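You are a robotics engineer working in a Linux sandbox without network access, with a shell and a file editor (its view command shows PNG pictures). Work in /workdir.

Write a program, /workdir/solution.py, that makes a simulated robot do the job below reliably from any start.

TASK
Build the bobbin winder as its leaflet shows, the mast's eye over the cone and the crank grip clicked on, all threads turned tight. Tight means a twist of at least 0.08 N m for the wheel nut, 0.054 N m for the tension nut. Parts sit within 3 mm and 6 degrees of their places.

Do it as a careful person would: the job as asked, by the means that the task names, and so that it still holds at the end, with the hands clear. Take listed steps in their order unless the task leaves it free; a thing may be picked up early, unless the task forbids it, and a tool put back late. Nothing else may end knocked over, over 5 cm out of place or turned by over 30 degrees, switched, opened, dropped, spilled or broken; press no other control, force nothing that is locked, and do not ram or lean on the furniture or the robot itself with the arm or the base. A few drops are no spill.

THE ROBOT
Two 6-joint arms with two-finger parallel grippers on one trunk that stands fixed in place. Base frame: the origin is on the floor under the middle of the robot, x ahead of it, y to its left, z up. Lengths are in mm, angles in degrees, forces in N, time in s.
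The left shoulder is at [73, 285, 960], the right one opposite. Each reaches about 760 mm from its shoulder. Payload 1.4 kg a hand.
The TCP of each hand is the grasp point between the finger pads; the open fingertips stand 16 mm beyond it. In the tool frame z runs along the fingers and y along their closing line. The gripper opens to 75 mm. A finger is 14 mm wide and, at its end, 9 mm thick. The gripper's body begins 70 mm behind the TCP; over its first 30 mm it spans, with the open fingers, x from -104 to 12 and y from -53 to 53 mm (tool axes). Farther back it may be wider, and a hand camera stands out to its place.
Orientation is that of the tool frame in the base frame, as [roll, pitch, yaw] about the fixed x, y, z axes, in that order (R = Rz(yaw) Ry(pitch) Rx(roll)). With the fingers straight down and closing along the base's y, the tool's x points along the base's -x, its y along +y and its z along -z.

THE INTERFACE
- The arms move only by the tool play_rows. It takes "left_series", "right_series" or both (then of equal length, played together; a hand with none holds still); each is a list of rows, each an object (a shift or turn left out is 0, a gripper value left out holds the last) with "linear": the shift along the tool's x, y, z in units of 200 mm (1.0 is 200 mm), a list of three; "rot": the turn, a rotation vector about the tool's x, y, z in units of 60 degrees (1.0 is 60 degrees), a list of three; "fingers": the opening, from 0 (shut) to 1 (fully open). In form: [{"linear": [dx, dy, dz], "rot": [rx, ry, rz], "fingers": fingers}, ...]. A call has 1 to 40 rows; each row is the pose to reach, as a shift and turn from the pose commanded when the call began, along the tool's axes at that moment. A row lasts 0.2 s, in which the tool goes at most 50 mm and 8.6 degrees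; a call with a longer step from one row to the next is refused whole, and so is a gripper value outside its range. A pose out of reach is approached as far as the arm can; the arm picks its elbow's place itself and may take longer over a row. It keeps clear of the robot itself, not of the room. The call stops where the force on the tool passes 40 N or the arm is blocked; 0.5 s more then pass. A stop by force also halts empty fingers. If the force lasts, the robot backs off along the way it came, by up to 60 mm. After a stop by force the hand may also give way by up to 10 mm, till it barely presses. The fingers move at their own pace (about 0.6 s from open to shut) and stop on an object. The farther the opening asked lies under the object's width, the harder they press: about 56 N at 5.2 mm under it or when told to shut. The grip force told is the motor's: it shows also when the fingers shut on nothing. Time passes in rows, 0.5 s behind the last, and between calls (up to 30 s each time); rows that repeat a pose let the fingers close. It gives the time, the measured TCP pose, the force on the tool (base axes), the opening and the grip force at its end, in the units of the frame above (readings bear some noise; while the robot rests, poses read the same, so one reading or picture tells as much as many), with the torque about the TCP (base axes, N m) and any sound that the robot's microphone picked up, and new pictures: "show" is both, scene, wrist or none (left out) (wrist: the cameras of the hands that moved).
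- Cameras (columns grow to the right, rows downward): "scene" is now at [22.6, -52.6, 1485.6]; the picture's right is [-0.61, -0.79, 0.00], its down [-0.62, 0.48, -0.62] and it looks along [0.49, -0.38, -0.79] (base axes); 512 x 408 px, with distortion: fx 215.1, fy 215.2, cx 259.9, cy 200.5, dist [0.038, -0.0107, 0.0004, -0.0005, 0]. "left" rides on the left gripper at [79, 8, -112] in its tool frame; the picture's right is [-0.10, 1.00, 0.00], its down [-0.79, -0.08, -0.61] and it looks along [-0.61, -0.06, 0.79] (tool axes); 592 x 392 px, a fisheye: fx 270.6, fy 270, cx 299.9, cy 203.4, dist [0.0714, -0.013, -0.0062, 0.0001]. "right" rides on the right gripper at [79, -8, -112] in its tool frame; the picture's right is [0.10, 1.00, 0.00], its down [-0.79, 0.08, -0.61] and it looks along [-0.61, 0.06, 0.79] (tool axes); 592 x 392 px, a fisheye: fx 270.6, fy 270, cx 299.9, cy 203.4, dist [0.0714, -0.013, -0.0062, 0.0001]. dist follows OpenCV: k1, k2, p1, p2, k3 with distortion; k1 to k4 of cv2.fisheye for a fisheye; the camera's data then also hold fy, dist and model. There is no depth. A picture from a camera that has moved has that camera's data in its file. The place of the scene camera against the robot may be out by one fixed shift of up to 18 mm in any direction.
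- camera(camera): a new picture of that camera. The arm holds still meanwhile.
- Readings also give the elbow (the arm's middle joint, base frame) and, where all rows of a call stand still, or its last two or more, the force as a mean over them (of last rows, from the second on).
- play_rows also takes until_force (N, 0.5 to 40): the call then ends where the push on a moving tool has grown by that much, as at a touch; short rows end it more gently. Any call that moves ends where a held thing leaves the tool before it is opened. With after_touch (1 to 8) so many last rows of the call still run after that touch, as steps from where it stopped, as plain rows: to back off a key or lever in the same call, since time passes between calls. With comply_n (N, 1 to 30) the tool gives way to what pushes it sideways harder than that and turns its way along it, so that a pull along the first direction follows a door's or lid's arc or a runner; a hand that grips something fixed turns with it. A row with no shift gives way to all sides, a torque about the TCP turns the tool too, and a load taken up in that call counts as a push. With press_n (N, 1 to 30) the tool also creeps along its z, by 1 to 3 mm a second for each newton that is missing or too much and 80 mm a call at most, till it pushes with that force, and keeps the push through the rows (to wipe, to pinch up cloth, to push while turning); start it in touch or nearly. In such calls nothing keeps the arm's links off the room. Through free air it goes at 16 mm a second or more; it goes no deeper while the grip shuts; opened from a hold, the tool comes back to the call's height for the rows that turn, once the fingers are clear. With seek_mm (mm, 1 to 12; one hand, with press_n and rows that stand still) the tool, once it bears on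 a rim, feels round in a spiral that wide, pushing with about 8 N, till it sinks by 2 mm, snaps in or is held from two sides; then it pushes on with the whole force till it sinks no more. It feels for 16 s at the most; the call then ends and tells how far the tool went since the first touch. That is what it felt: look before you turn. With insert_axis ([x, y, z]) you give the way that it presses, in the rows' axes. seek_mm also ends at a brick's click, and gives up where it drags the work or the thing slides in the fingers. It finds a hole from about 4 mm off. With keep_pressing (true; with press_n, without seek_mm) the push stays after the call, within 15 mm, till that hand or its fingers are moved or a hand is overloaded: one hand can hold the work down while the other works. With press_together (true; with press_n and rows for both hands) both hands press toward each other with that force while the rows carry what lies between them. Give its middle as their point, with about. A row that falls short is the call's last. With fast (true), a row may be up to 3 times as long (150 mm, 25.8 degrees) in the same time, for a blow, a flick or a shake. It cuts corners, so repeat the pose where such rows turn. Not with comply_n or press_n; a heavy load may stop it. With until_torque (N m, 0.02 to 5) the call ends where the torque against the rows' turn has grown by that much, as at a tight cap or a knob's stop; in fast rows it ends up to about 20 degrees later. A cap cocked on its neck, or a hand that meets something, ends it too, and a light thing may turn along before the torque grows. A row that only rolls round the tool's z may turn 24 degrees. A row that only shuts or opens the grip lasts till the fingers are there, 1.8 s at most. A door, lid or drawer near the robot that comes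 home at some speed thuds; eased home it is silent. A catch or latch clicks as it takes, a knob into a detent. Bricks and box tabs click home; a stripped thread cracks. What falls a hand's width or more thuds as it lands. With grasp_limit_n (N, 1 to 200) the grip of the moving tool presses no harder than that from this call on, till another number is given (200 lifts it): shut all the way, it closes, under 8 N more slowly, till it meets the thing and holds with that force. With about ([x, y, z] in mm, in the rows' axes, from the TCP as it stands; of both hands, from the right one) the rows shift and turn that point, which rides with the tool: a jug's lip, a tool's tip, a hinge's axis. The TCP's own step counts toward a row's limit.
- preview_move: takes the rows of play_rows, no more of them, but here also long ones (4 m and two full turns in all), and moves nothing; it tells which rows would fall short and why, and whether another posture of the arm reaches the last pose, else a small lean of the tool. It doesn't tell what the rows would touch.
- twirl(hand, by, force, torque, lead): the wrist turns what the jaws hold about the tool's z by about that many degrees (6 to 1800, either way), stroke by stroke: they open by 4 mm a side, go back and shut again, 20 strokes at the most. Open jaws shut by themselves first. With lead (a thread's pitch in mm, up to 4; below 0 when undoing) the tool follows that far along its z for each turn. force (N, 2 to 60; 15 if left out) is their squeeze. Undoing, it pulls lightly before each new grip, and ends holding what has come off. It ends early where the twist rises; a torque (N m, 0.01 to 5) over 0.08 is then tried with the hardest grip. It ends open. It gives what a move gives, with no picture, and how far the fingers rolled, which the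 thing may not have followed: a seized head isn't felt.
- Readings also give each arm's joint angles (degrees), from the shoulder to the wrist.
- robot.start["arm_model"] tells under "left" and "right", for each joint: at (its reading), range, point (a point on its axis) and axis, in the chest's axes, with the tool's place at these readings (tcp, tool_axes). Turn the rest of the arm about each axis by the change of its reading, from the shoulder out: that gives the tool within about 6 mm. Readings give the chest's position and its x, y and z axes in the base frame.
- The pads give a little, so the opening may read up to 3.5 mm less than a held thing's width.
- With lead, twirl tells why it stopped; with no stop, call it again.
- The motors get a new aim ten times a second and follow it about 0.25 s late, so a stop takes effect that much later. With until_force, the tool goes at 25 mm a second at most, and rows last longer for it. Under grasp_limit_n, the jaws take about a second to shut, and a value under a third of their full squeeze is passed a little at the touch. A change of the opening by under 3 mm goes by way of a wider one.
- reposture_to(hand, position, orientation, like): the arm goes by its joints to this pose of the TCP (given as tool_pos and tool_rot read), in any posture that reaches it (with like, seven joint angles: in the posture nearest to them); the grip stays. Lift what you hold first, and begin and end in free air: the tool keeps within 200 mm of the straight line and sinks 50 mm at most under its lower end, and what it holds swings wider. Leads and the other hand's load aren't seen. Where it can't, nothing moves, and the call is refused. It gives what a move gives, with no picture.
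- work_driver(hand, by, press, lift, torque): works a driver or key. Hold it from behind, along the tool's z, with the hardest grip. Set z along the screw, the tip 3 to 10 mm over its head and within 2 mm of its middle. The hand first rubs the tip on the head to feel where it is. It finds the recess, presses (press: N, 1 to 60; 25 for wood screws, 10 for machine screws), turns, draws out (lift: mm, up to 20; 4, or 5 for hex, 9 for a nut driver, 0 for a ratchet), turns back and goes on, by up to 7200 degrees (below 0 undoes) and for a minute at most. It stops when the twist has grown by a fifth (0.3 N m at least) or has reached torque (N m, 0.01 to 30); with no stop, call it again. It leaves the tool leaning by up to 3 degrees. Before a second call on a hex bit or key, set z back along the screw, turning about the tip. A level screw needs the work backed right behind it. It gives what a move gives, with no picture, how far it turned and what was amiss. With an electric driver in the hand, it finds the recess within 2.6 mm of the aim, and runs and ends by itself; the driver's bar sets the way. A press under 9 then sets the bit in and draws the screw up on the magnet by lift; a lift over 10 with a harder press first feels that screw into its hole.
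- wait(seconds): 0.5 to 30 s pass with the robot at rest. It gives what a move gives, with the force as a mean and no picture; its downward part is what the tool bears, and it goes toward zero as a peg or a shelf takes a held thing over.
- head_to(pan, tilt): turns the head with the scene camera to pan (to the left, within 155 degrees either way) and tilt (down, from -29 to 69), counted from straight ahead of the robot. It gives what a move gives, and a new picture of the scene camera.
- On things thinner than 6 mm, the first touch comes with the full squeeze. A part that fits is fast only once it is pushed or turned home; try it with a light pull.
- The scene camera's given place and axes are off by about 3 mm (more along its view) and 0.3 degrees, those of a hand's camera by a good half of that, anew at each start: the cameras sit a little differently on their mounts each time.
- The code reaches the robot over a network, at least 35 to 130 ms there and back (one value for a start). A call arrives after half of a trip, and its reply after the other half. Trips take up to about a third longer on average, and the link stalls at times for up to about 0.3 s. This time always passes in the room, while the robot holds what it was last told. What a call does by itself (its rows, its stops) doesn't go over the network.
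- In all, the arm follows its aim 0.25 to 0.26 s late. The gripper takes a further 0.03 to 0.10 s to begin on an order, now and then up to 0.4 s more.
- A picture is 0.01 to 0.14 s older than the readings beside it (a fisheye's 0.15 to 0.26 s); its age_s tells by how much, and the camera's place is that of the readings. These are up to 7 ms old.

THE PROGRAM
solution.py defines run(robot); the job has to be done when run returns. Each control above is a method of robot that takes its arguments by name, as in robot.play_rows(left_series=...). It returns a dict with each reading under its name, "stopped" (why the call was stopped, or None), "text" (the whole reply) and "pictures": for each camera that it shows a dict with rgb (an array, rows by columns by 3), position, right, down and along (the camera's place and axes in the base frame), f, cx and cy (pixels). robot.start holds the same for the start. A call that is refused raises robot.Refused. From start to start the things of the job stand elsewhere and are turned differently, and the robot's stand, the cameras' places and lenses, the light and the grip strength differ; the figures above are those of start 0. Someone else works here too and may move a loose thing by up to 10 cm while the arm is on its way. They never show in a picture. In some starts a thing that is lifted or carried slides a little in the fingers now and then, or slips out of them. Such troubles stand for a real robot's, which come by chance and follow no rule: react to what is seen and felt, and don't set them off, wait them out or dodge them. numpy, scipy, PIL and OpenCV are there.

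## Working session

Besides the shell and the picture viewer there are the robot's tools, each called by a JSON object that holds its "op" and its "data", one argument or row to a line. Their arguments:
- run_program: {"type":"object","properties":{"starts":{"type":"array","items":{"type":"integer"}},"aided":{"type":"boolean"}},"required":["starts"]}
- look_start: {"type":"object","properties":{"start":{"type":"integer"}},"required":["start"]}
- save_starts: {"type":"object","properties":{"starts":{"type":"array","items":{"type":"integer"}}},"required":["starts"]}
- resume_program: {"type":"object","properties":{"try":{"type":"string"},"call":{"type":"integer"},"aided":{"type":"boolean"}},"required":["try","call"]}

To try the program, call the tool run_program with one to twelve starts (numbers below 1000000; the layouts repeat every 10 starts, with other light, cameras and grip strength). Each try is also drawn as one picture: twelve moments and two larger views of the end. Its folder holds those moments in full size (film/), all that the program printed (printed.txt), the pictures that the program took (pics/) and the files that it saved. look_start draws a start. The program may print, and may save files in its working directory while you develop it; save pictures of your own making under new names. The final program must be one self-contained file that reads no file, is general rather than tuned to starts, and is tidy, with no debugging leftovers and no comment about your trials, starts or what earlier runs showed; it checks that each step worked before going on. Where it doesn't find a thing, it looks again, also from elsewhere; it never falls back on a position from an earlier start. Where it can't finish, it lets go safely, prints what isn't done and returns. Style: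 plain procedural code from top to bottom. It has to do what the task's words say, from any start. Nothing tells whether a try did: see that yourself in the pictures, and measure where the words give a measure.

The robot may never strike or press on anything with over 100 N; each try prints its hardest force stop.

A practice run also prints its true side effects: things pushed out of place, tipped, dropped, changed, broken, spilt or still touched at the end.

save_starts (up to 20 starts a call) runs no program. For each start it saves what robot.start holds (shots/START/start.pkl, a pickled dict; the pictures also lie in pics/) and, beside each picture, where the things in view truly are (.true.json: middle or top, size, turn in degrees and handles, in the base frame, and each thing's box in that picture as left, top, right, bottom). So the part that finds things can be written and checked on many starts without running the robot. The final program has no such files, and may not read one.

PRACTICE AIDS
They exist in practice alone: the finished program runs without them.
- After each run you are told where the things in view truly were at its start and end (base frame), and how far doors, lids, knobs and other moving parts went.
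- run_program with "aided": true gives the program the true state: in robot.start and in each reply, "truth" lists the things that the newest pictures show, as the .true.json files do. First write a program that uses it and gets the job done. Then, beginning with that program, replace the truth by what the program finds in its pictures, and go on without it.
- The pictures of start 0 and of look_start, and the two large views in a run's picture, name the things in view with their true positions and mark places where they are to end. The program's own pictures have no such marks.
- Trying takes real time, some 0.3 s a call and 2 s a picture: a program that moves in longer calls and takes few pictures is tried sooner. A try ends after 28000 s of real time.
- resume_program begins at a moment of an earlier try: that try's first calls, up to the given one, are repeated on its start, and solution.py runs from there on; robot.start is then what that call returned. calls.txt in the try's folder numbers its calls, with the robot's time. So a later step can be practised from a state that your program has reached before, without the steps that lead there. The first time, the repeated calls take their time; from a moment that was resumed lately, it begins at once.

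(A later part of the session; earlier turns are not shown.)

```bash
cd /workdir; cat src/c_arm.py
```

```text
# ------------------------------------------------------------------ the arms

# Joints, in degrees: azimuth, shoulder, elbow, wrist pitch, wrist yaw and roll.
JOINT_LOW = np.array([-120, -80, 28, -84, -83, -113.0])
JOINT_HIGH = np.array([120, 110, 160, 84, 83, 113.0])
UPPER_ARM, FOREARM, FOREARM_CRANK, WRIST = 264.0, 252.24, 13.76, 74.0
FLANGE_TO_TCP = shift(-44, 0, -166.3) @ turn("y", 180)
SAG = np.array([0, 0.25, -0.14, 0.3, 1.1, 0])       # degrees per 100 mm of the hand's lever

# An arm's faults: offsets of its six joints, the turn and shift of its camera, the lean of its foot.
USUAL_FAULT = np.array([0, -1.7, 1.5, -1.4, 0, 0, 0, 0, 0, 0, 0, 0, 0, -0.5])
FAULT_SPREAD = np.array([0.9, 1.2, 0.9, 1.5, 1.8, 2.2, 0.25, 0.25, 0.25, 1.6, 1.6, 2.2, 0.8, 1.0])
AS_READ = np.zeros(14)


def other(hand):
    return HANDS[hand == "left"]


def shoulder(hand):
    return np.array([60.0, 300.0 if hand == "left" else -300.0, 960.0])


def root(hand, fault):
    fault = job.arms[hand].fault if fault is None else fault
    return shift(*shoulder(hand)) @ turn("x", fault[..., 12]) @ turn("y", fault[..., 13])


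def links(hand, q, fault=None):
    """The frames of the six joints and, last, of the tool."""
    q = np.moveaxis(np.asarray(q, float), -1, 0)
    frames = [root(hand, fault) @ turn("z", q[0])]
    for offset, axis, angle in (((20, 0, 0), "y", q[1]), ((0, 0, UPPER_ARM), "y", q[2] - 90),
                                ((245, 0, 60), "y", q[3] - 90), ((0, 0, -WRIST), "x", q[4]), ((0, 0, 0), "z", q[5])):
        frames.append(frames[-1] @ shift(*offset) @ turn(axis, angle))
    return frames + [frames[-1] @ FLANGE_TO_TCP]


def tool_at(hand, q, fault=None):
    return links(hand, q, fault)[-1]


def joints_for(hand, T, fault=None):
    """The angles of the links that put the tool at T, or stretch toward it."""
    flange = inv(root(hand, fault)) @ T @ inv(FLANGE_TO_TCP)
    centre = flange[..., :3, 3]
    azimuth = heading(centre)
    M = turn("z", -azimuth) @ flange
    pitch = np.arctan2(M[..., 0, 2], M[..., 2, 2])
    out = np.hypot(centre[..., 0], centre[..., 1]) + WRIST * np.sin(pitch) - 20
    high = centre[..., 2] + WRIST * np.cos(pitch)
    bend = np.arccos(np.clip((out ** 2 + high ** 2 - UPPER_ARM ** 2 - FOREARM ** 2) / (2 * UPPER_ARM * FOREARM), -1, 1))
    upper = np.degrees(np.arctan2(out, high) - np.arctan2(FOREARM * np.sin(bend), UPPER_ARM + FOREARM * np.cos(bend)))
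    elbow = np.degrees(bend) + FOREARM_CRANK
    return np.stack([azimuth, upper, elbow, np.degrees(pitch) - upper - elbow + 180,
                     -np.degrees(np.arcsin(np.clip(M[..., 1, 2], -1, 1))), heading(M[..., 1, 1::-1])], -1)


def jacobian(hand, q, point):
    """How far a point of the tool moves for one degree of each joint (6 x 3)."""
    frames = links(hand, q)
    place = (frames[-1] @ np.r_[point, 1])[..., :3]
    return np.radians(np.stack([np.cross(F[..., :3, axis], place - F[..., :3, 3])
                                for F, axis in zip(frames, (2, 1, 1, 1, 0, 2))], -2))


def levers(hand, q):
    """The lever of the hand's weight about each joint, in units of 100 mm."""
    return -np.degrees(jacobian(hand, q, (-44, 0, -130))[..., 2]) / 100


def bend(hand, q, play=0.0, fault=None):
    """How far the links truly lie from the joint readings."""
    fault = job.arms[hand].fault if fault is None else fault
    return fault[..., :6] + SAG * levers(hand, q) + np.r_[play, 0, 0, 0, 0, 0]


def tool(hand):
    """Where the tool truly is."""
    arm = job.arms[hand]
    return tool_at(hand, arm.q + bend(hand, arm.q, arm.play))


def room_in_joints(hand, q):
    """Degrees from these true joints to the nearest limit; negative where the pose is out of reach."""
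    q = q - job.arms[hand].fault[:6]
    return np.minimum(q - JOINT_LOW, JOINT_HIGH - q).min(-1)


def pointing(yaw, tilt):
    """The tool's orientation with the fingers down, tilted forward toward the direction yaw."""
    return turn("z", yaw) @ turn("y", 180 - np.asarray(tilt))


# ------------------------------------------------------------------ keeping clear

# Balls that fill the hand: x, y, z and radius in the tool frame; a finger's y counts from its pad.
FINGER_BALLS = np.array([(x, r, z, r) for z, r, xs in (
    (11.5, 4.5, (2.5, -2.5)), (3, 4.5, (2.5, -5, -12)), (-7, 4.5, (2.5, -6, -14, -20)), (-18, 5, (2, -8, -18, -26)),
    (-32, 8, (0, -12, -24, -34)), (-48, 12, (-3, -20, -38)), (-64, 13, (-4, -25, -45, -62))) for x in xs])
HAND_BALLS = np.array([(x, y, -86, 18) for x in (-89, -61, -33, -4) for y in (-38, -13, 13, 38)]
                      + [(-44, 0, -122, 48), (-44, 0, -166, 45), (25, 0, -130, 12), (55, 0, -126, 14), (87, 0, -120, 26)])


def part_balls(shape):
    balls = []
    for s in shape:
        z = np.linspace(s.z[0], s.z[-1], int((s.z[-1] - s.z[0]) / 8) + 2)
        r = np.interp(z, s.z, s.r) + s.half.max()
        for height, radius in zip(z, r):
            angles = np.radians(np.arange(0, 360, 30 if radius > 15 else 90 if radius > 6 else 360))
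            ball = min(radius, 6)
            rim = (radius - ball) * np.column_stack([np.cos(angles), np.sin(angles), 0 * angles]) + height * UP
            balls.append(np.column_stack([apply(s.T, rim), np.full(len(rim), ball)]))
    return np.vstack(balls)


def hand_balls(width, load=None):
    """The balls of a hand at this opening, with a load (shape, pose in the hand) if given."""
    finger = FINGER_BALLS + [0, width / 2, 0, 0]
    balls = [finger, finger * [1, -1, 1, 1], HAND_BALLS]
    return np.vstack(balls + ([part_balls(placed(*load))] if load else []))


def arm_balls(hand, q, in_hand):
    """Middles (pose, ball, 3) and radii of the balls that fill an arm at these true joints."""
    frames = links(hand, q)
    elbow, wrist = frames[2][..., None, :3, 3], frames[3][..., None, :3, 3]
    forearm = elbow + np.linspace(0, 1, 6)[:, None] * (wrist - elbow)
    motor = apply(frames[3], [(50, 0, -WRIST)])
    return (np.concatenate([apply(frames[-1], in_hand[:, :3]), forearm, motor], -2),
            np.r_[in_hand[:, 3], np.full(6, 55), 48])


def load_of(hand):
    part = job.arms[hand].holds
    return (part.shape, part.in_hand) if part else None


def slabs_of(solids):
    """Rounded slabs (inverse pose, half sides, corner radius, half height, padding) that fill these padded solids."""
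    return [(inv(s.T @ shift(0, 0, (s.z[i] + s.z[i + 1]) / 2)), s.half, max(s.r[i:i + 2]), (s.z[i + 1] - s.z[i]) / 2, pad)
            for s, pad in solids for i in range(len(s.z) - 1) if s.z[i + 1] - s.z[i] > 0.5]


def obstacles(hand=None, skip=(), room=True, parked=False):
    """The slabs of the room, the things that aren't held or skipped and, given a hand, the other arm."""
    solids = job.room + job.unknown if room else []
    for thing in job.things:
        if thing.T is not None and not any(thing is t for t in list(skip) + [arm.holds for arm in job.arms.values()]):
            solids += [(s, 0.0) for s in placed(thing.shape, thing.T)]
    slabs = slabs_of(solids)
    if hand:
        hand = other(hand)
        middles, radii = arm_balls(hand, joints_for(hand, parking(hand) if parked else tool(hand)), hand_balls(75))
        slabs += [(shift(*-m), np.zeros(2), 0, 0, r + (12 if r > 15 else 3)) for m, r in zip(middles, radii)]
    return slabs


def clearance(middles, radii, slabs, enough=40.0):
    """For each pose and each slab, the least gap between the pose's balls and that slab, up to enough."""
    flat, count = middles.reshape(-1, 3), len(radii)
    gaps, radii = np.full((len(slabs), len(flat) // count), enough), np.resize(radii, len(flat))
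    low, high = (flat - radii[:, None]).min(0) - enough, (flat + radii[:, None]).max(0) + enough
    for least, (back, half, corner, tall, pad) in zip(gaps, slabs):
        centre = -back[:3, 3] @ back[:3, :3]
        extent = abs(back[:3, :3].T) @ np.r_[half + corner, tall] + pad
        if np.any(centre - extent > high) or np.any(centre + extent < low):
            continue
        near = np.flatnonzero(abs(flat[:, 2] - centre[2]) < extent[2] + radii + enough)
        local = abs(apply(back, flat[near]))
        side = local[:, :2] - half
        out = np.hypot(*np.maximum(side, 0).T) + np.minimum(np.maximum(*side.T), 0) - corner
        over = local[:, 2] - tall
        gap = np.hypot(np.maximum(out, 0), np.maximum(over, 0)) + np.minimum(np.maximum(out, over), 0)
        np.minimum.at(least, near // count, gap - pad - radii[near])
    return gaps.T.reshape(middles.shape[:-2] + (len(slabs),))


def gaps_at(hand, tools, width, slabs, load=None):
    """The arm's gaps to the slabs at each of these tool poses; -99 where it can't reach."""
    q = joints_for(hand, tools)
    reached = room_in_joints(hand, q) > 0
    gaps = np.full(reached.shape + (len(slabs),), -99.0)
    if reached.any():
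        gaps[reached] = clearance(*arm_balls(hand, q[reached], hand_balls(width, load)), slabs)
    return gaps


def find_path(hand, goal, width):
    """True joints from here to goal, through as few free points as it takes, or None."""
    start, slabs = joints_for(hand, tool(hand)), obstacles(hand)
    balls = hand_balls(max(width, job.arms[hand].width), load_of(hand))
    ends, radii = arm_balls(hand, np.array([start, goal]), balls)
    end_gaps = clearance(ends, radii, slabs)

    def free(a, b):
        middles, _ = arm_balls(hand, np.linspace(a, b, int(abs(b - a).max() / 1.5) + 2), balls)
        away = norm(middles[:, None, 0] - ends[:, 0], axis=-1)[..., None]
        return np.all(clearance(middles, radii, slabs) > np.minimum((end_gaps + 0.12 * away).min(1) - 2, 22))

    if free(start, goal):
        return [start, goal]
    rng = np.random.default_rng(0)
    for count in (1, 2):
        share = np.sort(rng.uniform(0, 1, (150, count, 1)), 1)
        scatter = rng.uniform(0.3, 1.6, (150, 1, 1)) * rng.normal([0, -12, 3, 0, 0, 0], [7, 10, 12, 14, 7, 12], (150, count, 6))
        ways = np.clip(start + share * (goal - start) + scatter, JOINT_LOW + 5, JOINT_HIGH - 5)
        ways = ways[clearance(*arm_balls(hand, ways, balls), slabs).min((1, 2)) > 22]
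        paths = sorted(([start, *way, goal] for way in ways), key=lambda p: norm(np.diff(p, axis=0), axis=1).sum())
        for path in paths[:50]:
            if all(free(a, b) for a, b in zip(path, path[1:])):
                return path
    return None


# ------------------------------------------------------------------ moving

FRICTION = np.array([0.23, 0.36, 0.28, 0.22, 0.22, 0.2])       # degrees by which a link trails its aim
DROOP = np.array([0, 0, -0.1, 0, 0, 0])
STIFFNESS = np.array([1.4, 1.4, 1.4, 0.175, 0.175, 0.175])      # N m per degree
BACKLASH = 0.11
SHUT = 0.8          # the opening asked to hold a thing; empty fingers reach it and feel no force


class Trouble(Exception):
    """A step did not go as planned."""


def note_readings(reply):
    for hand, arm in job.arms.items():
        T = pose(Rotation.from_euler("xyz", reply[hand + "_tool_rot"], degrees=True).as_matrix(), reply[hand + "_tool_pos"])
        q = joints_for(hand, T, AS_READ)
        if arm.q is not None:
            arm.play = np.clip(arm.play - (q - arm.q)[0], -BACKLASH, BACKLASH)
        arm.q, arm.width, arm.squeeze = q, reply[hand + "_grip_width"], reply[hand + "_finger_force"]
        if arm.aim is None or reply.get("stopped"):
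            arm.aim, arm.goal, arm.led, arm.way = T, tool(hand), q, np.zeros(6)
    job.heard += [line for line in reply["text"].splitlines() if line.startswith("heard")]
    return reply


def call(control, **arguments):
    return note_readings(getattr(job.robot, control)(**arguments))


def take_over(hand, reply):
    """Makes the pose that the arm has reached its commanded pose."""
    job.arms[hand].aim = None
    note_readings(reply)
    try:
        return call("reposture_to", hand=hand, position=reply[hand + "_tool_pos"], orientation=reply[hand + "_tool_rot"])
    except job.robot.Refused:
        return reply


def play(hand, aims, width=None, **options):
    """Plays one row for each set of joint aims; steps that are too long for a row are split."""
    arm, poses = job.arms[hand], []
    for T in tool_at(hand, np.array(aims), AS_READ):
        last = poses[-1] if poses else arm.aim
        step = step_of(inv(last) @ T)
        count = int(max(norm(step[:3]) / 8, norm(step[3:]) / 46)) + 1
        poses += [last @ motion(step * (i + 1) / count) for i in range(count)]
    for first in range(0, len(poses), 40):
        steps = step_of(inv(arm.aim) @ np.array(poses[first:first + 40]))
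        rows = [{"linear": (s[3:] / 200).tolist(), "rot": (s[:3] / 60).tolist()} for s in steps]
        if width is not None:
            for row in rows:
                row["fingers"] = float(np.clip(width / 75, 0, 1))
        arm.aim = poses[first:first + 40][-1]
        reply = call("play_rows", **{hand + "_series": rows}, **options)
        if "out of reach" in reply["text"] and not reply["stopped"]:
            reply = {**take_over(hand, reply), "stopped": "a pose was out of reach"}
        if reply["stopped"]:
            break
    return reply


def force_through(hand, true, width=None, **options):
    """Aims at these joints in turn, ahead of their friction, whatever the tool meets; it presses about 0.5 N per mm."""
    arm, aims = job.arms[hand], []
    for q in true - bend(hand, true - bend(hand, true)):
        arm.way, arm.led = np.clip(arm.way + (q - arm.led) / 0.06, -1, 1), q
        aims.append(q + DROOP + FRICTION * arm.way)
    arm.goal = tool_at(hand, true[-1])
    return play(hand, [*aims, aims[-1]], width, **options)


def follow(hand, true, width=None):
    """Leads the links through these angles in free air."""
    arm = job.arms[hand]
    reply = force_through(hand, true, width)
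    if reply["stopped"]:
        raise Trouble(f"the {hand} arm was stopped: {reply['stopped']}")
    if abs(arm.led - arm.q).max() > 3.5:
        take_over(hand, reply)
        raise Trouble(f"something holds the {hand} arm back")


def line(hand, start, end, step):
    """Joints along the straight way between two tool poses, about step mm apart."""
    turning, moving = step_of(inv(start) @ end)[:3], end[:3, 3] - start[:3, 3]
    count = int(max(norm(moving) / step, norm(turning) / (0.25 * step + 1))) + 1
    share = np.arange(1, count + 1)[:, None] / count
    true = joints_for(hand, pose(place=share * moving) @ start @ motion(share * np.r_[turning, 0, 0, 0]))
    if not np.all(room_in_joints(hand, true) > -1.5):
        raise Trouble(f"the {hand} arm can't reach that far")
    return true


def slide(hand, T, step=12.0, width=None):
    follow(hand, line(hand, tool(hand), T, step), width)


def way_down(hand, T, rise):
    """Joints that come straight down to T from rise mm above it, after each has taken up its friction."""
    true = joints_for(hand, shift(0, 0, np.linspace(rise, 0, int(rise / 1.5) + 2)) @ T)
    swerve = np.maximum(0.4 - abs(true[2] - true[0]), 0) * np.sign(true[-1] - true[0] + 0.01)
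    true[:2] -= [swerve, swerve / 2]
    return np.vstack([line(hand, tool(hand), shift(0, 0, rise - 1) @ T, 8), true[:1], true])


def arrive(hand, T, within=1.3):
    aim = T
    for _ in range(3):
        follow(hand, way_down(hand, aim, 6))
        miss = (T - tool(hand))[:3, 3]
        if norm(miss) < within:
            return
        aim = shift(*np.clip(0.8 * miss, -1.5, 1.5)) @ aim


def press(hand, T, step=2.5):
    return force_through(hand, line(hand, job.arms[hand].goal, T, step))


def push_down(hand, point, newtons):
    """Presses straight down at a point of the tool, by loading each joint as that force needs."""
    q = joints_for(hand, tool(hand))
    load = -newtons * np.degrees(jacobian(hand, q, point)[:, 2]) / 1000 / STIFFNESS
    return force_through(hand, q + np.minimum(np.linspace(0.15, 1.3, 9), 1)[:, None] * load)


def relax(hand):
    """Stops pressing."""
    arm = job.arms[hand]
    arm.goal, arm.led, arm.way = tool(hand), arm.q, np.zeros(6)
    play(hand, [arm.q + DROOP] * 2)


def travel(hand, T, width=None):
    """Takes the tool to T on a free way."""
    if not is_parked(other(hand)) and not np.allclose(T, parking(hand)):
        travel(other(hand), parking(other(hand)))
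    goal = joints_for(hand, T)
    path = find_path(hand, goal, width or 0) if room_in_joints(hand, goal) > -1.5 else None
    if path is None:
        raise Trouble(f"no free way for the {hand} arm")
    rows = []
    for a, b in zip(path, path[1:]):
        tools = tool_at(hand, np.linspace(a, b, 9))
        steps = step_of(inv(tools[:-1]) @ tools[1:])
        count = int(max(norm(steps[:, :3], axis=1).sum() / 5.5, norm(steps[:, 3:], axis=1).sum() / 26)) + 2
        share = np.arange(1, count + 1) / count
        rows.append(a + (share - 0.09 * np.sin(2 * np.pi * share))[:, None] * (b - a))
    follow(hand, np.vstack(rows), width)


def grip(hand, width, force=200.0):
    """Sets the opening; the arm holds still."""
    rows = [{"fingers": float(np.clip(width / 75, 0, 1))}] * 2
    return call("play_rows", **{hand + "_series": rows}, grasp_limit_n=float(force))


def has_hold(hand):
    return job.arms[hand].squeeze > 4


def parking(hand):
    return shift(*shoulder(hand) + [170, 0, 50]) @ pointing(0, 12)


def is_parked(hand):
    return norm(tool(hand)[:3, 3] - parking(hand)[:3, 3]) < 25


def park(hand):
    if not is_parked(hand):
        travel(hand, parking(hand))
```

```bash
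cd /workdir; cat src/h_handle.py
```

```text
# ------------------------------------------------------------------ taking and laying down

def recalibrate():
    calibrate()
    for thing in job.things:
        if thing.seat is not None:
            thing.T = job.base.T @ thing.seat


def find_again(thing):
    """Looks for a thing that isn't where it was: round that place first, then all over the bench."""
    last, thing.T, thing.seat = thing.T, None, None
    views = [] if last is None else [look_at(np.r_[last[:2, 3], TABLE], 260)]
    if not (views and find(views, thing)):
        views += scan_bench()
        if not find(views, thing):
            raise Trouble(f"the {thing.kind} was not found")


def inspect(thing, hands=HANDS):
    """Makes sure of a loose thing's pose with a close look from above, and from another side if need be."""
    views = []
    if thing.T is not None:
        suppose(thing, thing.T, 4, *((0.3, 0.3) if upright(thing) and len(thing.shape) < 4 else (3, 2)))
        for _ in range(2):
            views.append(look_at(middle_of(thing), 240 if thing.kind == "mast" else 190, hands, views, [thing]))
            if thing.kind == "wheel" and sight(views[-1], thing, 10).good:
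                turn_to_crank(views, thing)
            if sight(views[-1], thing, 10).good and (thing.kind != "mast" or len(views) > 1):
                return
    find_again(thing)


def held_doubt(part, hand):
    """How a part may shift in the fingers; how far it is from the camera hardly shows, and is kept."""
    ray = unit(part.grasped[:3, 3] - mount(hand)[:3, 3])
    moves = np.array([(0, 0, 0, *1.5 * np.cross(ray, (0, 1, 0))), (0, 0, 0, *0.25 * ray), (0, 0, 0, 0, 1, 0),
                      (0.4, 0, 0, 0, 0, 0), (0, 1, 0, 0, 0, 0), (0, 0, 0.4, 0, 0, 0)])
    steps = step_of(inv(part.grasped) @ shift(0, 0, PAD) @ motion(moves) @ shift(0, 0, -PAD) @ part.grasped)
    return steps.T @ steps + 1e-4 * np.eye(6)


def sight_held(view, part, at=None):
    """Corrects the pose of a part in the hand, which may have slid or turned there."""
    hand = view.hand
    if not has_hold(hand):
        raise Trouble(f"the {part.kind} has left the hand")
    T, cover = tool(hand), others(part, tool(hand)[:3, 3]) if at is None else at
    found = fit(view, part.shape, T @ part.grasped, held_doubt(part, hand), 0, cover)
    if found.score < 0.8 * part.clearness:
        pads = T @ shift(0, 0, PAD)
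        for slid in [shift(0, 0, -down) @ pads @ turn("y", angle) @ inv(pads) @ T @ part.grasped
                     for down in (0, 3, 6, 10) for angle in (0, -10, 10, -22, 22)]:
            again = fit(view, part.shape, slid, 6 * held_doubt(part, hand), 0, cover)
            if again.score > found.score + 0.1:
                found, part.grasped = again, inv(T) @ again.T
    part.in_hand = inv(T) @ found.T
    return found


def pick(hand, part, grasp):
    """Takes a part in this grasp and lifts it."""
    arm, width = job.arms[hand], GRIPS[part.kind][0]
    travel(hand, backed_off(tools_for(part, part.T, grasp)), width + MARGIN)
    touch = over_floor(part.T @ grasp, part)[0] > 1
    for search in (8, 4, 3, 3):
        found = fit_thing(look(hand), part, search)
        if not found.good and search > 4:
            raise Trouble(f"the {part.kind} isn't where it was")
        part.T = found.T if found.good else part.T
        target = shift(0, 0, 4 * touch) @ tools_for(part, part.T, grasp)
        if norm((tool(hand) - target)[:3, 3] * (1, 1, 1 - 0.6 * touch)) < 1.6:
            break
        arrive(hand, target)
    if touch:
        press(hand, shift(0, 0, -9) @ arm.goal, 2)
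        relax(hand)
    before = inv(tool(hand)) @ part.T
    grip(hand, SHUT)
    if not (has_hold(hand) and 0.6 * width - 2 < arm.width < 1.3 * width + 7):
        raise Trouble(f"the fingers missed the {part.kind}")
    part.in_hand = part.grasped = shift(0, -(before @ grasp @ (0, 0, PAD, 1))[1], 0) @ before
    arm.holds, part.seat, part.clearness = part, None, 0.6
    slide(hand, shift(0, 0, LIFT) @ tool(hand), 8)
    part.clearness = sight_held(look(hand), part).score


def let_go(hand):
    """Opens the hand where it is and draws it away."""
    arm = job.arms[hand]
    part, width = arm.holds, arm.width
    relax(hand)
    if part:
        part.T = where(part)
    grip(hand, width + MARGIN)
    arm.holds = None
    slide(hand, backed_off(tool(hand)), 10)


def lay_down(hand, part, T):
    """Lays the held part on the table in the pose T."""
    travel(hand, shift(0, 0, 25) @ T @ inv(part.in_hand))
    sight_held(look(hand), part)
    slide(hand, shift(0, 0, 3) @ T @ inv(part.in_hand), 6)
    press(hand, shift(0, 0, -9) @ job.arms[hand].goal, 2)
    let_go(hand)
    suppose(part, T, 3)


def move_aside(part, plan):
    pick(plan.hand, part, plan.grasp)
    lay_down(plan.hand, part, plan.to)


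def fetch(part, step):
    """Takes the part in a grasp that suits its step. What hinders is laid aside, and so is the part if it needs another grasp."""
    for _ in range(5):
        nearest = rate_carrying(part, part.T, goal_of(step, part))[0] if part.T is not None else None
        inspect(part, [nearest.hand] if nearest and nearest.cost < HOPELESS else HANDS)
        hinders = hindrance(part)
        if hinders:
            inspect(hinders)
            detour = plan_detour(hinders, None)
            if detour:
                move_aside(hinders, detour)
                continue
        goal = goal_of(step, part)
        plan = rate_carrying(part, part.T, goal)[0]
        detour = plan_detour(part, goal) if plan.cost > 40 and part.seat is None else None
        if detour and detour.cost + detour.onward + 10 < plan.cost:
            move_aside(part, detour)
        elif plan.cost < HOPELESS:
            pick(plan.hand, part, plan.grasp)
            return plan.hand, goal
        else:
            break
    raise Trouble(f"no hand can bring the {part.kind} to its place")


# ------------------------------------------------------------------ fitting parts on

def sight_mounted(view, base, thing, doubt=(1, 1, 1.5, 0.4, 0.4, 0.3), search=0.0):
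    """Fits a thing that sits on the base, given the base's pose in this picture, and corrects its seat."""
    cover = placed(others(thing, thing.T[:3, 3]), base @ inv(job.base.T))
    found = fit(view, thing.shape, base @ thing.seat, doubt, search, cover)
    found.good = found.score > 0.42 and found.count > 15
    if found.good:
        thing.seat = inv(base) @ found.T
        thing.T = job.base.T @ thing.seat
    return found


def measure(hand, part, step, touching=False):
    """From a new picture: the pose of the step's mouth, and the place of the held part's foot in that frame."""
    view, host = look(hand), first(step.host)
    base = sight_base(view, keep=not touching)
    if not base.good:
        raise Trouble("the base isn't where it was")
    if host is not job.base:
        sight_mounted(view, base.T, host)
    mouth = pose(base.T[:3, :3], apply(base.T @ inv(job.base.T) @ host.T, (*step.at, step.mouth)))
    sight_held(view, part, placed(others(part, mouth[:3, 3]), base.T @ inv(job.base.T)))
    return mouth, apply(inv(mouth), where(part)[:3, 3])


def orbit(hand, centre, degrees, sink=0.0, **options):
    """Turns the tool about the vertical through centre, and sinks meanwhile."""
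    share = np.linspace(0, 1, int(abs(degrees) / 7.4) + 2)[1:]
    tools = shift(*centre) @ shift(0, 0, -sink * share) @ turn("z", degrees * share) @ shift(*-centre) @ job.arms[hand].goal
    return force_through(hand, joints_for(hand, tools), **options)


def stroke_from(hand, part, goal):
    """The pose of the goal from which the held nut is best turned, and by how many degrees."""
    costs = rate_putting(hand, part, inv(part.in_hand)[None], goal)[0]
    start = np.argmin(with_stroke(costs))
    ahead = costs[start - np.arange(1, 17)] < costs[start] + 25
    return start, 10.0 * np.argmin(np.r_[ahead, False])


def thread_on(hand, part, step, yaw, stroke=0.0):
    """Brings the held part's foot into the step's mouth; a nut is turned by stroke until it has caught.

    A picture hardly tells how far along the camera's ray the part lies. Each touch that misses rules some errors out.
    """
    def over(place):
        return mouth @ shift(*place) @ turn("z", yaw) @ inv(part.in_hand)

    def likeliest():
        near = np.exp(-0.5 * np.sum((errors[:300, None, :2] - errors[:, :2]) ** 2, -1) / 0.6 ** 2) * belief
        weights = near[np.argmax(near.sum(1))]
        return weights @ errors / weights.sum()

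    arm, rng, depth = job.arms[hand], np.random.default_rng(0), 4.5 if stroke else 7.0
    mouth = pose(job.base.T[:3, :3], apply(first(step.host).T, (*step.at, step.mouth)))
    travel(hand, over((step.top - step.mouth + 16) * UP))
    mouth, miss = measure(hand, part, step)
    follow(hand, way_down(hand, over(5 * UP), 7))
    mouth, miss = measure(hand, part, step)
    ray = unit(miss - apply(inv(mouth), (tool(hand) @ mount(hand))[:3, 3]))
    errors = 0.35 * rng.standard_t(3, (2000, 3)) + 1.2 * rng.standard_t(3, (2000, 1)) * ray
    belief, drift = np.ones(len(errors)), np.clip(0.6 * miss, -1.5, 1.5) * (1, 1, 0)
    for _ in range(16):
        error = likeliest()
        force_through(hand, way_down(hand, over(-error - drift - depth * UP), depth + 4.5))
        mouth, miss = measure(hand, part, step, True)
        if not stroke and -5 < (miss + error)[2] < -2.2:
            press(hand, shift(0, 0, -5) @ arm.goal)
            mouth, miss = measure(hand, part, step, True)
        if not stroke and (miss + error)[2] <= -5 and norm((miss + error)[:2]) < 4:
            return
        drift = np.clip(drift + 0.4 * (miss + error), -3, 3) * (1, 1, 0)
        belief = belief * (np.exp(-0.5 * ((miss + errors)[:, 2] + 0.4) ** 2 / 0.7 ** 2) + 0.1)
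        if stroke:
            if norm((miss + likeliest())[:2]) > 1.1:
                continue
            orbit(hand, mouth[:3, 3], -stroke)
            press(hand, shift(0, 0, 12) @ arm.goal)
            if (measure(hand, part, step, True)[1] - miss)[2] < 2.5:
                return
            orbit(hand, mouth[:3, 3], stroke)
        belief = belief * (1 - 0.85 * np.exp(-0.5 * np.sum((miss + errors)[:, :2] ** 2, 1) / 0.55 ** 2))
    raise Trouble(f"the {part.kind} didn't go on")


def wiggle(hand, centre, radius):
    """Circles the aim twice on the level, and turns it a little to and fro."""
    angles = np.radians(np.r_[0:720:60, 0])
    x, y = radius * np.r_[np.ones(12), 0] * np.array([np.cos(angles), np.sin(angles)])
    force_through(hand, joints_for(hand, shift(x, y, 0) @ shift(*centre) @ turn("z", x) @ shift(*-centre) @ job.arms[hand].goal))


def lower(hand, part, step):
    """Lowers the entered part bit by bit to its seat; where it snags, it is wiggled. The cone is kept over the middle."""
    arm, snags = job.arms[hand], 0
    seat = apply(first(step.host).T, (*step.at, step.rest))
    mouth, miss = measure(hand, part, step, True)
    for _ in range(25):
        before = apply(inv(mouth), where(part)[:3, 3])
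        high = before[2] + step.mouth - step.rest
        aside = mouth[:3, :3] @ (before * (-0.7, -0.7, 0)) * (part.kind == "cone")
        press(hand, shift(*aside + ((tool(hand) - arm.goal)[2, 3] - np.clip(high + 5, 5, 9)) * UP) @ arm.goal, 3)
        if (before - apply(inv(mouth), where(part)[:3, 3]))[2] < 4 or high < 5 or part.kind == "cone" and high < 30:
            mouth, miss = measure(hand, part, step, True)
            high = miss[2] + step.mouth - step.rest
            if (tool(hand) - arm.goal)[2, 3] > 3:
                if high < (2.5 if snags < 2 else 4):
                    return
                snags += 1
                if snags > 5:
                    break
                wiggle(hand, seat, 1 + 0.6 * snags)
    raise Trouble(f"the {part.kind} is stuck over its seat")


def click_on(hand, part):
    for newtons in (8, 14, 22):
        if job.heard[-1:] == ["heard: snap"]:
            return
        push_down(hand, part.in_hand[:3, 3], newtons)
    if job.heard[-1:] != ["heard: snap"]:
        raise Trouble(f"the {part.kind} didn't click")


def tighten(hand, part, step, stroke):
    """Turns the nut that has caught, stroke by stroke, until the twist has risen twice running with the nut on its seat."""
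    stops = 0
    relax(hand)
    centre, start = where(part)[:3, 3], job.arms[hand].goal
    for _ in range(int(3300 / stroke) + 2):
        grip(hand, GRIPS[part.kind][0] + 10)
        orbit(hand, centre, min(stroke, wrap(heading(start[:3, 1]) + stroke - heading(tool(hand)[:3, 1]))))
        grip(hand, SHUT, 12)
        stops = stops + 1 if orbit(hand, centre, -stroke, stroke / 360, until_torque=step.twist + 0.05)["stopped"] else 0
        if stops == 2:
            return
    raise Trouble(f"the {part.kind} didn't get tight")


def is_seated(hand, part, step):
    """Whether the part sits where its step wants it, by a new picture or, failing that, by one from another side."""
    seat, views = apply(inv(job.base.T) @ first(step.host).T, (*step.at, step.rest)), [look(hand)]
    yaw = heading((inv(job.base.T) @ part.T)[:3, 0])
    for _ in range(2):
        part.seat = shift(*seat) @ turn("z", yaw)
        part.T = job.base.T @ part.seat
        found = sight_mounted(views[-1], sight_base(views[-1]).T, part, (1, 1, 1.5, *[2 if part.kind == "cone" else 0.5] * 2, 1.5), 4)
        miss = part.seat[:3, 3] - seat
        if found.good and norm(miss[:2]) < 1.8 and abs(miss[2]) < 2.5:
            return True
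        if len(views) < 2:
            views.append(look_at(middle_of(part), 200, HANDS, views, [part]))
    part.seat = None
    return False


def fit_on(part, step):
    """One try at a step of the leaflet; tells whether the part then sits in its place."""
    hand, goal = fetch(part, step)
    if step.twist:
        start, stroke = stroke_from(hand, part, goal)
    else:
        start, stroke = np.argmin(rate_putting(hand, part, inv(part.in_hand)[None], goal)[0]), 0.0
    yaw, job.heard = heading((inv(job.base.T) @ goal.poses[start])[:3, 0]), []
    thread_on(hand, part, step, yaw, stroke)
    if step.twist:
        tighten(hand, part, step, stroke)
    elif step.kind == "crank grip":
        click_on(hand, part)
    else:
        lower(hand, part, step)
    let_go(hand)
    seated = is_seated(hand, part, step)
    recalibrate()
    return seated and (step.kind != "mast" or abs(yaw) < 45)


def recover(part):
    """Gets both hands free and clear after trouble."""
    for hand, arm in job.arms.items():
        if arm.holds and not has_hold(hand):
            arm.holds.T, arm.holds = where(arm.holds), None
        if arm.holds:
            held = arm.holds
            slide(hand, shift(0, 0, LIFT) @ tool(hand), 8)
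            places = free_places(held, 30)
            lay_down(hand, held, places.poses[np.argmin(rate_putting(hand, held, inv(held.in_hand)[None], places)[0])])
        elif not is_parked(hand):
            grip(hand, min(arm.width + MARGIN, 75))
            slide(hand, backed_off(tool(hand)), 10)


def run(robot):
    wake(robot)
    find_parts(survey_room())
    job.unknown = []
    for step in STEPS:
        part = next(thing for thing in job.things if thing.kind == step.kind and thing.seat is None)
        for _ in range(5):
            try:
                if fit_on(part, step):
                    break
            except Trouble:
                recover(part)
        else:
            print("not done:", step.kind)
            break
    for hand in HANDS:
        park(hand)
```

```bash
cd /workdir; cat src/d_see.py
```

```text
# ------------------------------------------------------------------ pictures

# Ridges of the +y finger that show in its hand's camera, from the pad outward.
FINGER_BACK = np.array([(5.9, 2.7, 14.7), (7.75, 6.4, -14.3), (8.4, 14.5, -35.3)])
FINGER_FRONT = np.array([(-6.4, 0, 14.7), (-17.1, 0, 2.7), (-34.6, 0, -24.3)])


def camera_pose(picture):
    left, _, right = np.linalg.svd(np.column_stack([picture["right"], picture["down"], picture["along"]]))
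    return pose(left @ right, picture["position"])


def project(view, points):
    """Pixels of points that are given in the camera's frame."""
    lens, k = view.lens, view.lens["dist"]
    x, y, z = np.moveaxis(points, -1, 0)
    r = np.hypot(x, y) + 1e-9
    if lens["model"] == "fisheye":
        angle = np.minimum(np.arctan2(r, z), 1.5)
        scale = angle * np.polyval([*k[::-1], 1], angle ** 2) / r
        x, y = x * scale, y * scale
    else:
        x, y = x / np.maximum(z, r / 1.8), y / np.maximum(z, r / 1.8)
        q = x * x + y * y
        scale = np.polyval([k[4], k[1], k[0], 1], q)
        x, y = x * scale + 2 * k[2] * x * y + k[3] * (q + 2 * x * x), y * scale + k[2] * (q + 2 * y * y) + 2 * k[3] * x * y
    return np.stack([x * lens["f"] + lens["cx"], y * lens["fy"] + lens["cy"]], -1)


def pixels(view, points):
    return project(view, apply(inv(view.T), points))


def rays(view, uv):
    """Directions in the base frame of these pixels."""
    lens = view.lens
    matrix = np.array([[lens["f"], 0, lens["cx"]], [0, lens["fy"], lens["cy"]], [0, 0, 1]])
    undistort = cv2.fisheye.undistortPoints if lens["model"] == "fisheye" else cv2.undistortPoints
    xy = undistort(np.array(uv, float).reshape(-1, 1, 2), matrix, np.array(lens["dist"], float))[:, 0]
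    return unit(np.column_stack([xy, np.ones(len(xy))])) @ view.T[:3, :3].T


def at_height(view, uv, z):
    along = rays(view, uv)
    return view.T[:3, 3] + along * ((z - view.T[2, 3]) / np.minimum(along[:, 2:], -0.02))


def sample(image, uv, smooth=cv2.INTER_LINEAR):
    """The image's values at these pixels; zero outside it."""
    flat = np.reshape(uv, (-1, 2)).astype(np.float32)
    padded = np.resize(flat, (len(flat) // 1024 + 1, 1024, 2))
    values = cv2.remap(image, padded, None, smooth).reshape(-1, *image.shape[2:])
    return values[:len(flat)].reshape(np.shape(uv)[:-1] + image.shape[2:])


def shown(view, uv):
    return sample(view.open, uv, cv2.INTER_NEAREST) > 0


def mount(hand, fault=None):
    """The camera's pose in the tool frame."""
    arm = job.arms[hand]
    return arm.mount @ motion((arm.fault if fault is None else fault)[..., 6:12])


def eye_of(view, fault=None):
    return tool_at(view.hand, view.q + bend(view.hand, view.q, view.play, fault), fault) @ mount(view.hand, fault)


def view_of(picture, hand=None):
    """A picture with its camera's pose and a mask of the pixels that the hand leaves open."""
    lens = {key: picture[key] for key in ("f", "fy", "cx", "cy", "dist", "model")}
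    view = Record(rgb=picture["rgb"], lens=lens, hand=hand, T=camera_pose(picture), maps={})
    logs = cv2.GaussianBlur(np.log(view.rgb.astype(np.float32) + 20), (0, 0), 0.9)
    view.slopes = cv2.Sobel(logs, -1, 1, 0) / 8, cv2.Sobel(logs, -1, 0, 1) / 8
    view.open = np.zeros(view.rgb.shape[:2], np.uint8)
    view.open[3:-3, 3:-3] = 1
    if hand:
        arm = job.arms[hand]
        view.q, view.play, view.width = arm.q, arm.play, arm.width
        view.T = eye_of(view)
        rows, columns = np.indices(view.open.shape)
        view.open[np.hypot(columns - lens["cx"], rows - lens["cy"]) > 300] = 0
        hidden = np.zeros_like(view.open)
        hidden[272:, 125:475] = 1
        outline = np.vstack([[(6, 0, 15)], FINGER_BACK, [(8, 23, -48), (8, 26, -66), (-20, 20, -75), (-60, 0, -62)], FINGER_FRONT[::-1]])
        for side in (1, -1):
            finger = (outline + [0, arm.width / 2, 0]) * [1, side, 1]
            cv2.fillPoly(hidden, [project(view, apply(inv(mount(hand)), finger)).round().astype(np.int32)], 1)
        view.open[cv2.dilate(hidden, np.ones((5, 5), np.uint8)) > 0] = 0
    return view


def look(hand):
    return view_of(job.robot.camera(camera=hand)["pictures"][hand], hand)


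# ------------------------------------------------------------------ outlines

def circuit(s, gap):
    """Centres and outward directions of points round a solid."""
    a, b = s.half
    count = max(4, int(np.pi / 2 * s.r.max() / gap)) if s.r.max() > 1 else 1
    corners = np.array([(a, b), (-a, b), (-a, -b), (a, -b), (a, b)])
    centres, angles = [], []
    for k in range(4):
        straight = int(np.ceil(norm(corners[k + 1] - corners[k]) / gap))
        share = np.r_[np.zeros(count), (np.arange(straight) + 0.5) / max(straight, 1)]
        centres.append(corners[k] + share[:, None] * (corners[k + 1] - corners[k]))
        angles.append((k + np.r_[(np.arange(count) + 0.5) / count, np.ones(straight)]) * np.pi / 2)
    centres, angles = np.vstack(centres), np.concatenate(angles)
    return np.column_stack([centres, 0 * angles]), np.column_stack([np.cos(angles), np.sin(angles), 0 * angles])


def solid_edges(s, eye, gap):
    """Rows of place, tangent, outward direction and weight (1 for the outline, 0.5 for a ridge)."""
    eye = apply(inv(s.T), eye)
    centres, out = circuit(s, gap)
    r, z = np.r_[s.bore, s.r, s.bore, s.bore], np.r_[s.z[0], s.z, s.z[-1], s.z[0]]
    dr, dz = np.diff(r), np.diff(z)
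    length = np.hypot(dr, dz) + 1e-9
    nr, nz = dz / length, -dr / length
    facing = nr[:, None] * (np.sum((eye - centres) * out, 1) - r[:-1, None]) + nz[:, None] * (eye[2] - z[:-1, None])
    rows = []
    for i in range(1, len(r) - (1 if s.bore else 2)):
        below, above = facing[i - 1] > 0, facing[i] > 0
        if dr[i - 1] * dz[i] - dz[i - 1] * dr[i] > 0:
            sharp = nr[i - 1] * nr[i] + nz[i - 1] * nz[i] < 0.75
            rows.append(np.column_stack([centres + r[i] * out + z[i] * UP, np.cross(UP, out),
                                         unit((nr[i - 1] + nr[i]) * out + (nz[i - 1] + nz[i]) * UP),
                                         np.where(below != above, 1, 0.5)])[(below != above) | (below & sharp)])
    corner = abs(out[:, :2]).min(1) > 1e-6
    for i in np.flatnonzero(dz[:len(r) - 3] > 1.5):
        before, after = np.roll(facing[i], 1), np.roll(facing[i], -1)
        lines = [(out[k], centres[k], 0.5) for k in np.flatnonzero(corner & (before > 0) & (after > 0) & (r[i] < 1))]
        for k in np.flatnonzero((facing[i] > 0) != (after > 0)):
            share, j = facing[i, k] / (facing[i, k] - after[k]), (k + 1) % len(out)
            lines.append((unit(out[k] + share * (out[j] - out[k])), centres[k if corner[k] else j], 1))
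        for side, centre, weight in lines:
            count = int(length[i] / gap) + 1
            along = (np.arange(count)[:, None] + 0.5) / count
            rest = np.r_[unit(dr[i] * side + dz[i] * UP), nr[i] * side + nz[i] * UP, weight]
            rows.append(np.column_stack([centre + (r[i] + along * dr[i]) * side + (z[i] + along * dz[i]) * UP, np.tile(rest, (count, 1))]))
    E = np.vstack(rows)
    return np.column_stack([apply(s.T, E[:, :3]), E[:, 3:6] @ s.T[:3, :3].T, E[:, 6:9] @ s.T[:3, :3].T, E[:, 9]])


def hides(s, points, eye, grow=0.0):
    """Which points the solid hides from the eye."""
    back = inv(s.T)
    points = apply(back, points)
    way = apply(back, eye) - points
    way[abs(way) < 1e-6] = 1e-6
    wide = s.half + s.r.max() + grow
    a, b = (np.r_[-wide, s.z[0] - grow] - points) / way, (np.r_[wide, s.z[-1] + grow] - points) / way
    enter, leave = np.maximum(np.minimum(a, b).max(1), 0), np.minimum(np.maximum(a, b).min(1), 1)
    hit = leave > enter
    if hit.any():
        share = enter[hit, None] + (leave - enter)[hit, None] * (np.arange(24) + 0.5) / 24
        inside = points[hit, None] + share[..., None] * way[hit, None]
        radius = norm(np.maximum(abs(inside[..., :2]) - s.half, 0), axis=-1)
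        hit[hit] = ((radius < np.interp(inside[..., 2], s.z, s.r) + grow) & (radius >= s.bore - grow)).any(1)
    return hit


def outline(view, shape, T, cover=()):
    """The edges of a shape at T that neither it nor the solids in cover hide, in the shape's frame."""
    eye = apply(inv(T), view.T[:3, 3])
    gap = np.clip(norm(eye) / 130, 1, 3)
    E = np.vstack([solid_edges(s, eye, gap * (2.5 if s.half.max() > 20 else 1)) for s in shape])
    for s in shape:
        E = E[~hides(s, E[:, :3] + 0.3 * E[:, 6:9] + 0.3 * unit(eye - E[:, :3]), eye)]
    for s in cover:
        E = E[~hides(s, apply(T, E[:, :3] + 2.5 * unit(eye - E[:, :3])), view.T[:3, 3], 0.8)]
    return E


def in_picture(view, E, T):
    """Pixels and outward normals of edge points."""
    seen = inv(view.T) @ T
    uv, ahead, outside = project(view, apply(seen, E[:, :3] + 0.1 * np.array([0 * E[:, :3], E[:, 3:6], E[:, 6:9]])))
    normal = unit(ahead - uv)[:, ::-1] * [1, -1]
    return uv, normal * np.where(np.sum(normal * (outside - uv), 1) < 0, -1, 1)[:, None]


def nearest_edges(image, uv, normal, reach):
    """Distance along each normal to the likeliest edge in the picture, and that edge's contrast."""
    offsets = np.arange(-reach - 1, reach + 1.01, 0.5)
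    colours = sample(image, uv[:, None] + offsets[:, None] * normal[:, None], cv2.INTER_CUBIC)
    slope = norm(colours[:, 2:] - colours[:, :-2], axis=2)
    contrast = (slope / (colours[:, 1:-1].mean(2) + 25))[:, 1:-1]
    contrast = contrast * ((slope[:, 1:-1] >= slope[:, :-2]) & (slope[:, 1:-1] > slope[:, 2:]))
    best = np.argmax(np.clip(contrast, 0, 0.15) ** 0.5 * np.exp(-0.5 * (offsets[2:-2] / (0.6 * reach)) ** 2), 1)
    i = np.arange(len(uv))
    a, b, c = slope[i, best], slope[i, best + 1], slope[i, best + 2]
    return offsets[best + 2] + 0.25 * np.clip((a - c) / np.minimum(a - 2 * b + c, -1e-6), -1, 1), contrast[i, best]


def fit_edges(view, edges_at, T, spread, reaches, expected=None):
    """Fits edges to the picture from the pose T on. spread is the doubt about the expected pose.

    Gives the pose, what the picture tells about it (info), the share of edges that were met
    (score) and their number.
    """
    image, expected, grown = view.rgb.astype(np.float32), T if expected is None else expected, 0.0
    prior = np.zeros((7, 7))
    prior[:6, :6], prior[6, 6] = inv(spread) if np.ndim(spread) == 2 else np.diag(1 / np.square(spread)), 1 / 0.3 ** 2
    for reach in reaches:
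        E, uv, normal = edges_at(T)
        if len(E) < 8:
            return Record(T=expected, info=np.zeros((6, 6)), score=0.0, count=0, view=view)
        offset, contrast = nearest_edges(image, uv, normal, reach)
        offset = offset - grown
        met = np.clip(contrast / 0.06, 0, 1) ** 2 / (1 + (offset / (0.3 * reach + 0.2)) ** 2) ** 2
        moved = project(view, apply(inv(view.T) @ T, E[:, :3] + 0.05 * np.eye(3)[:, None]))
        slopes = np.sum((moved - uv) * normal, -1).T / 0.05
        J = np.column_stack([np.radians(np.cross(E[:, :3], slopes)), slopes, np.ones(len(E))])
        weight = met * E[:, 9] / (0.45 * reach) ** 2
        info = J.T @ (J * weight[:, None])
        step = np.linalg.solve(info + prior, J.T @ (weight * offset) - prior @ np.r_[step_of(inv(expected) @ T), grown])
        T, grown = T @ motion(step[:6]), grown + step[6]
    info = info[:6, :6] - np.outer(info[6, :6], info[6, :6]) / (info[6, 6] + prior[6, 6])
    return Record(T=T, info=info, score=np.average(met, weights=E[:, 9]), count=len(E), view=view)


def visible_edges(view, shape, T, cover):
    E = outline(view, shape, T, cover)
    uv, normal = in_picture(view, E, T)
    keep = shown(view, uv)
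    return E[keep], uv[keep], normal[keep]


def edge_strength(view, uv, normal):
    across = sample(view.slopes[0], uv) * normal[..., :1] + sample(view.slopes[1], uv) * normal[..., 1:]
    return np.minimum(norm(across, axis=-1), 0.1)


def fit(view, shape, T, spread, search=0.0, cover=(), guesses=(np.eye(4),)):
    """Fits a shape that is expected at T. Each guess about it is first shifted by up to search mm on the level."""
    starts, distance = [(0, T)], norm(T[:3, 3] - view.T[:3, 3])
    if search:
        grid = np.arange(0, search + 0.1, distance / 200)
        grid = np.r_[-grid[:0:-1], grid]
        shifts = np.stack(np.meshgrid(grid, grid, [0]), -1).reshape(-1, 3)
        for start in T @ np.array(guesses):
            E, _, normal = visible_edges(view, shape, start, cover)
            some = slice(None, None, len(E) // 110 + 1)
            if len(E) > 8:
                places = pixels(view, apply(start, E[some, :3]) + shifts[:, None])
                scores = (edge_strength(view, places, normal[some]) * shown(view, places)) @ E[some, 9] / E[some, 9].sum()
                scores *= 1 - 0.2 * (norm(shifts, axis=1) / search) ** 2
                for _ in range(max(3 // len(guesses), 1)):
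                    best = shifts[np.argmax(scores)]
                    starts.append((scores.max(), shift(*best) @ start))
                    scores[norm(shifts - best, axis=1) < distance / 70] = 0
    reaches = (7, 5, 4, 3, 3, 2, 2) if len(guesses) > 1 else (4, 3, 3, 2, 2)
    starts.sort(key=lambda start: -start[0])
    return max((fit_edges(view, lambda at: visible_edges(view, shape, at, cover), start, spread, reaches, T)
                for rating, start in starts[:4] if rating >= 0.8 * starts[0][0]), key=lambda found: found.score)


def fit_fingers(view):
    rows = []
    for ridge, out in ((FINGER_BACK, (0, 1, 0)), (FINGER_FRONT, (-1, -1, 0))):
        for a, b in zip(ridge, ridge[1:]):
            points = a + np.linspace(0.08, 0.92, 12)[:, None] * (b - a) + [0, view.width / 2, 0]
            rows.append(np.column_stack([points, np.tile(np.r_[unit(b - a), out, 1], (12, 1))]))
    E = np.vstack(rows)
    E = np.vstack([E, E * [1, -1, 1, 1, -1, 1, 1, -1, 1, 1]])
    return fit_edges(view, lambda at: (E, *in_picture(view, E, at)), view.T @ inv(mount(view.hand)),
                     (0.3, 0.3, 0.3, 2, 2, 2), (8, 6, 4, 3, 2, 2))


# ------------------------------------------------------------------ calibration

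def remember(found, site=None):
    """Keeps a fit for the calibration: of a thing that stands at this site, or of the hand's own fingers."""
    view = found.view
    doubt = np.array([0.15, 0.15, 0.15, 0.6, 0.6, 0.6] if site else [0.1, 0.1, 0.1, 0.5, 0.5, 0.5])
    weight = found.info - found.info @ np.linalg.solve(found.info + np.diag(doubt ** -2), found.info)
    job.sightings.append(Record(hand=view.hand, q=view.q, play=view.play, seen=inv(view.T) @ found.T,
                                weight=weight, site=site, slopes=None))


def sighting_miss(s, fault):
    if s.site is None:
        return step_of(mount(s.hand, fault) @ s.seen)
    return step_of(inv(s.site.T) @ eye_of(s, fault) @ s.seen)


def calibrate():
    """Adjusts both arms' faults, and the sites, to all sightings."""
    sites, size = list({id(s.site): s.site for s in job.sightings if s.site}.values()), len(USUAL_FAULT)
    column = {id(site): 2 * size + 3 * i for i, site in enumerate(sites)}
    prior = np.r_[np.tile(FAULT_SPREAD, 2), np.full(3 * len(sites), 30.0)] ** -2
    for _ in range(3):
        info = np.diag(prior)
        pull = prior * np.concatenate([USUAL_FAULT - job.arms[hand].fault for hand in HANDS] + [np.zeros(3 * len(sites))])
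        for s in job.sightings:
            fault = job.arms[s.hand].fault
            miss = sighting_miss(s, fault)
            if s.slopes is None:
                s.slopes = (sighting_miss(s, fault + 0.01 * np.eye(size)) - miss).T / 0.01
            J, used = s.slopes, size * HANDS.index(s.hand) + np.arange(size)
            if s.site:
                J, used = np.column_stack([J, -np.eye(6)[:, 2:5]]), np.r_[used, column[id(s.site)] + np.arange(3)]
            weight = s.weight / (1 + miss @ s.weight @ miss / 20)
            info[np.ix_(used, used)] += J.T @ weight @ J
            pull[used] -= J.T @ weight @ miss
        step = np.linalg.solve(info, pull)
        for i, hand in enumerate(HANDS):
            job.arms[hand].fault = job.arms[hand].fault + step[size * i:size * (i + 1)]
        for site in sites:
            site.T = site.T @ motion(np.r_[0, 0, step[column[id(site)]:][:3], 0])
```

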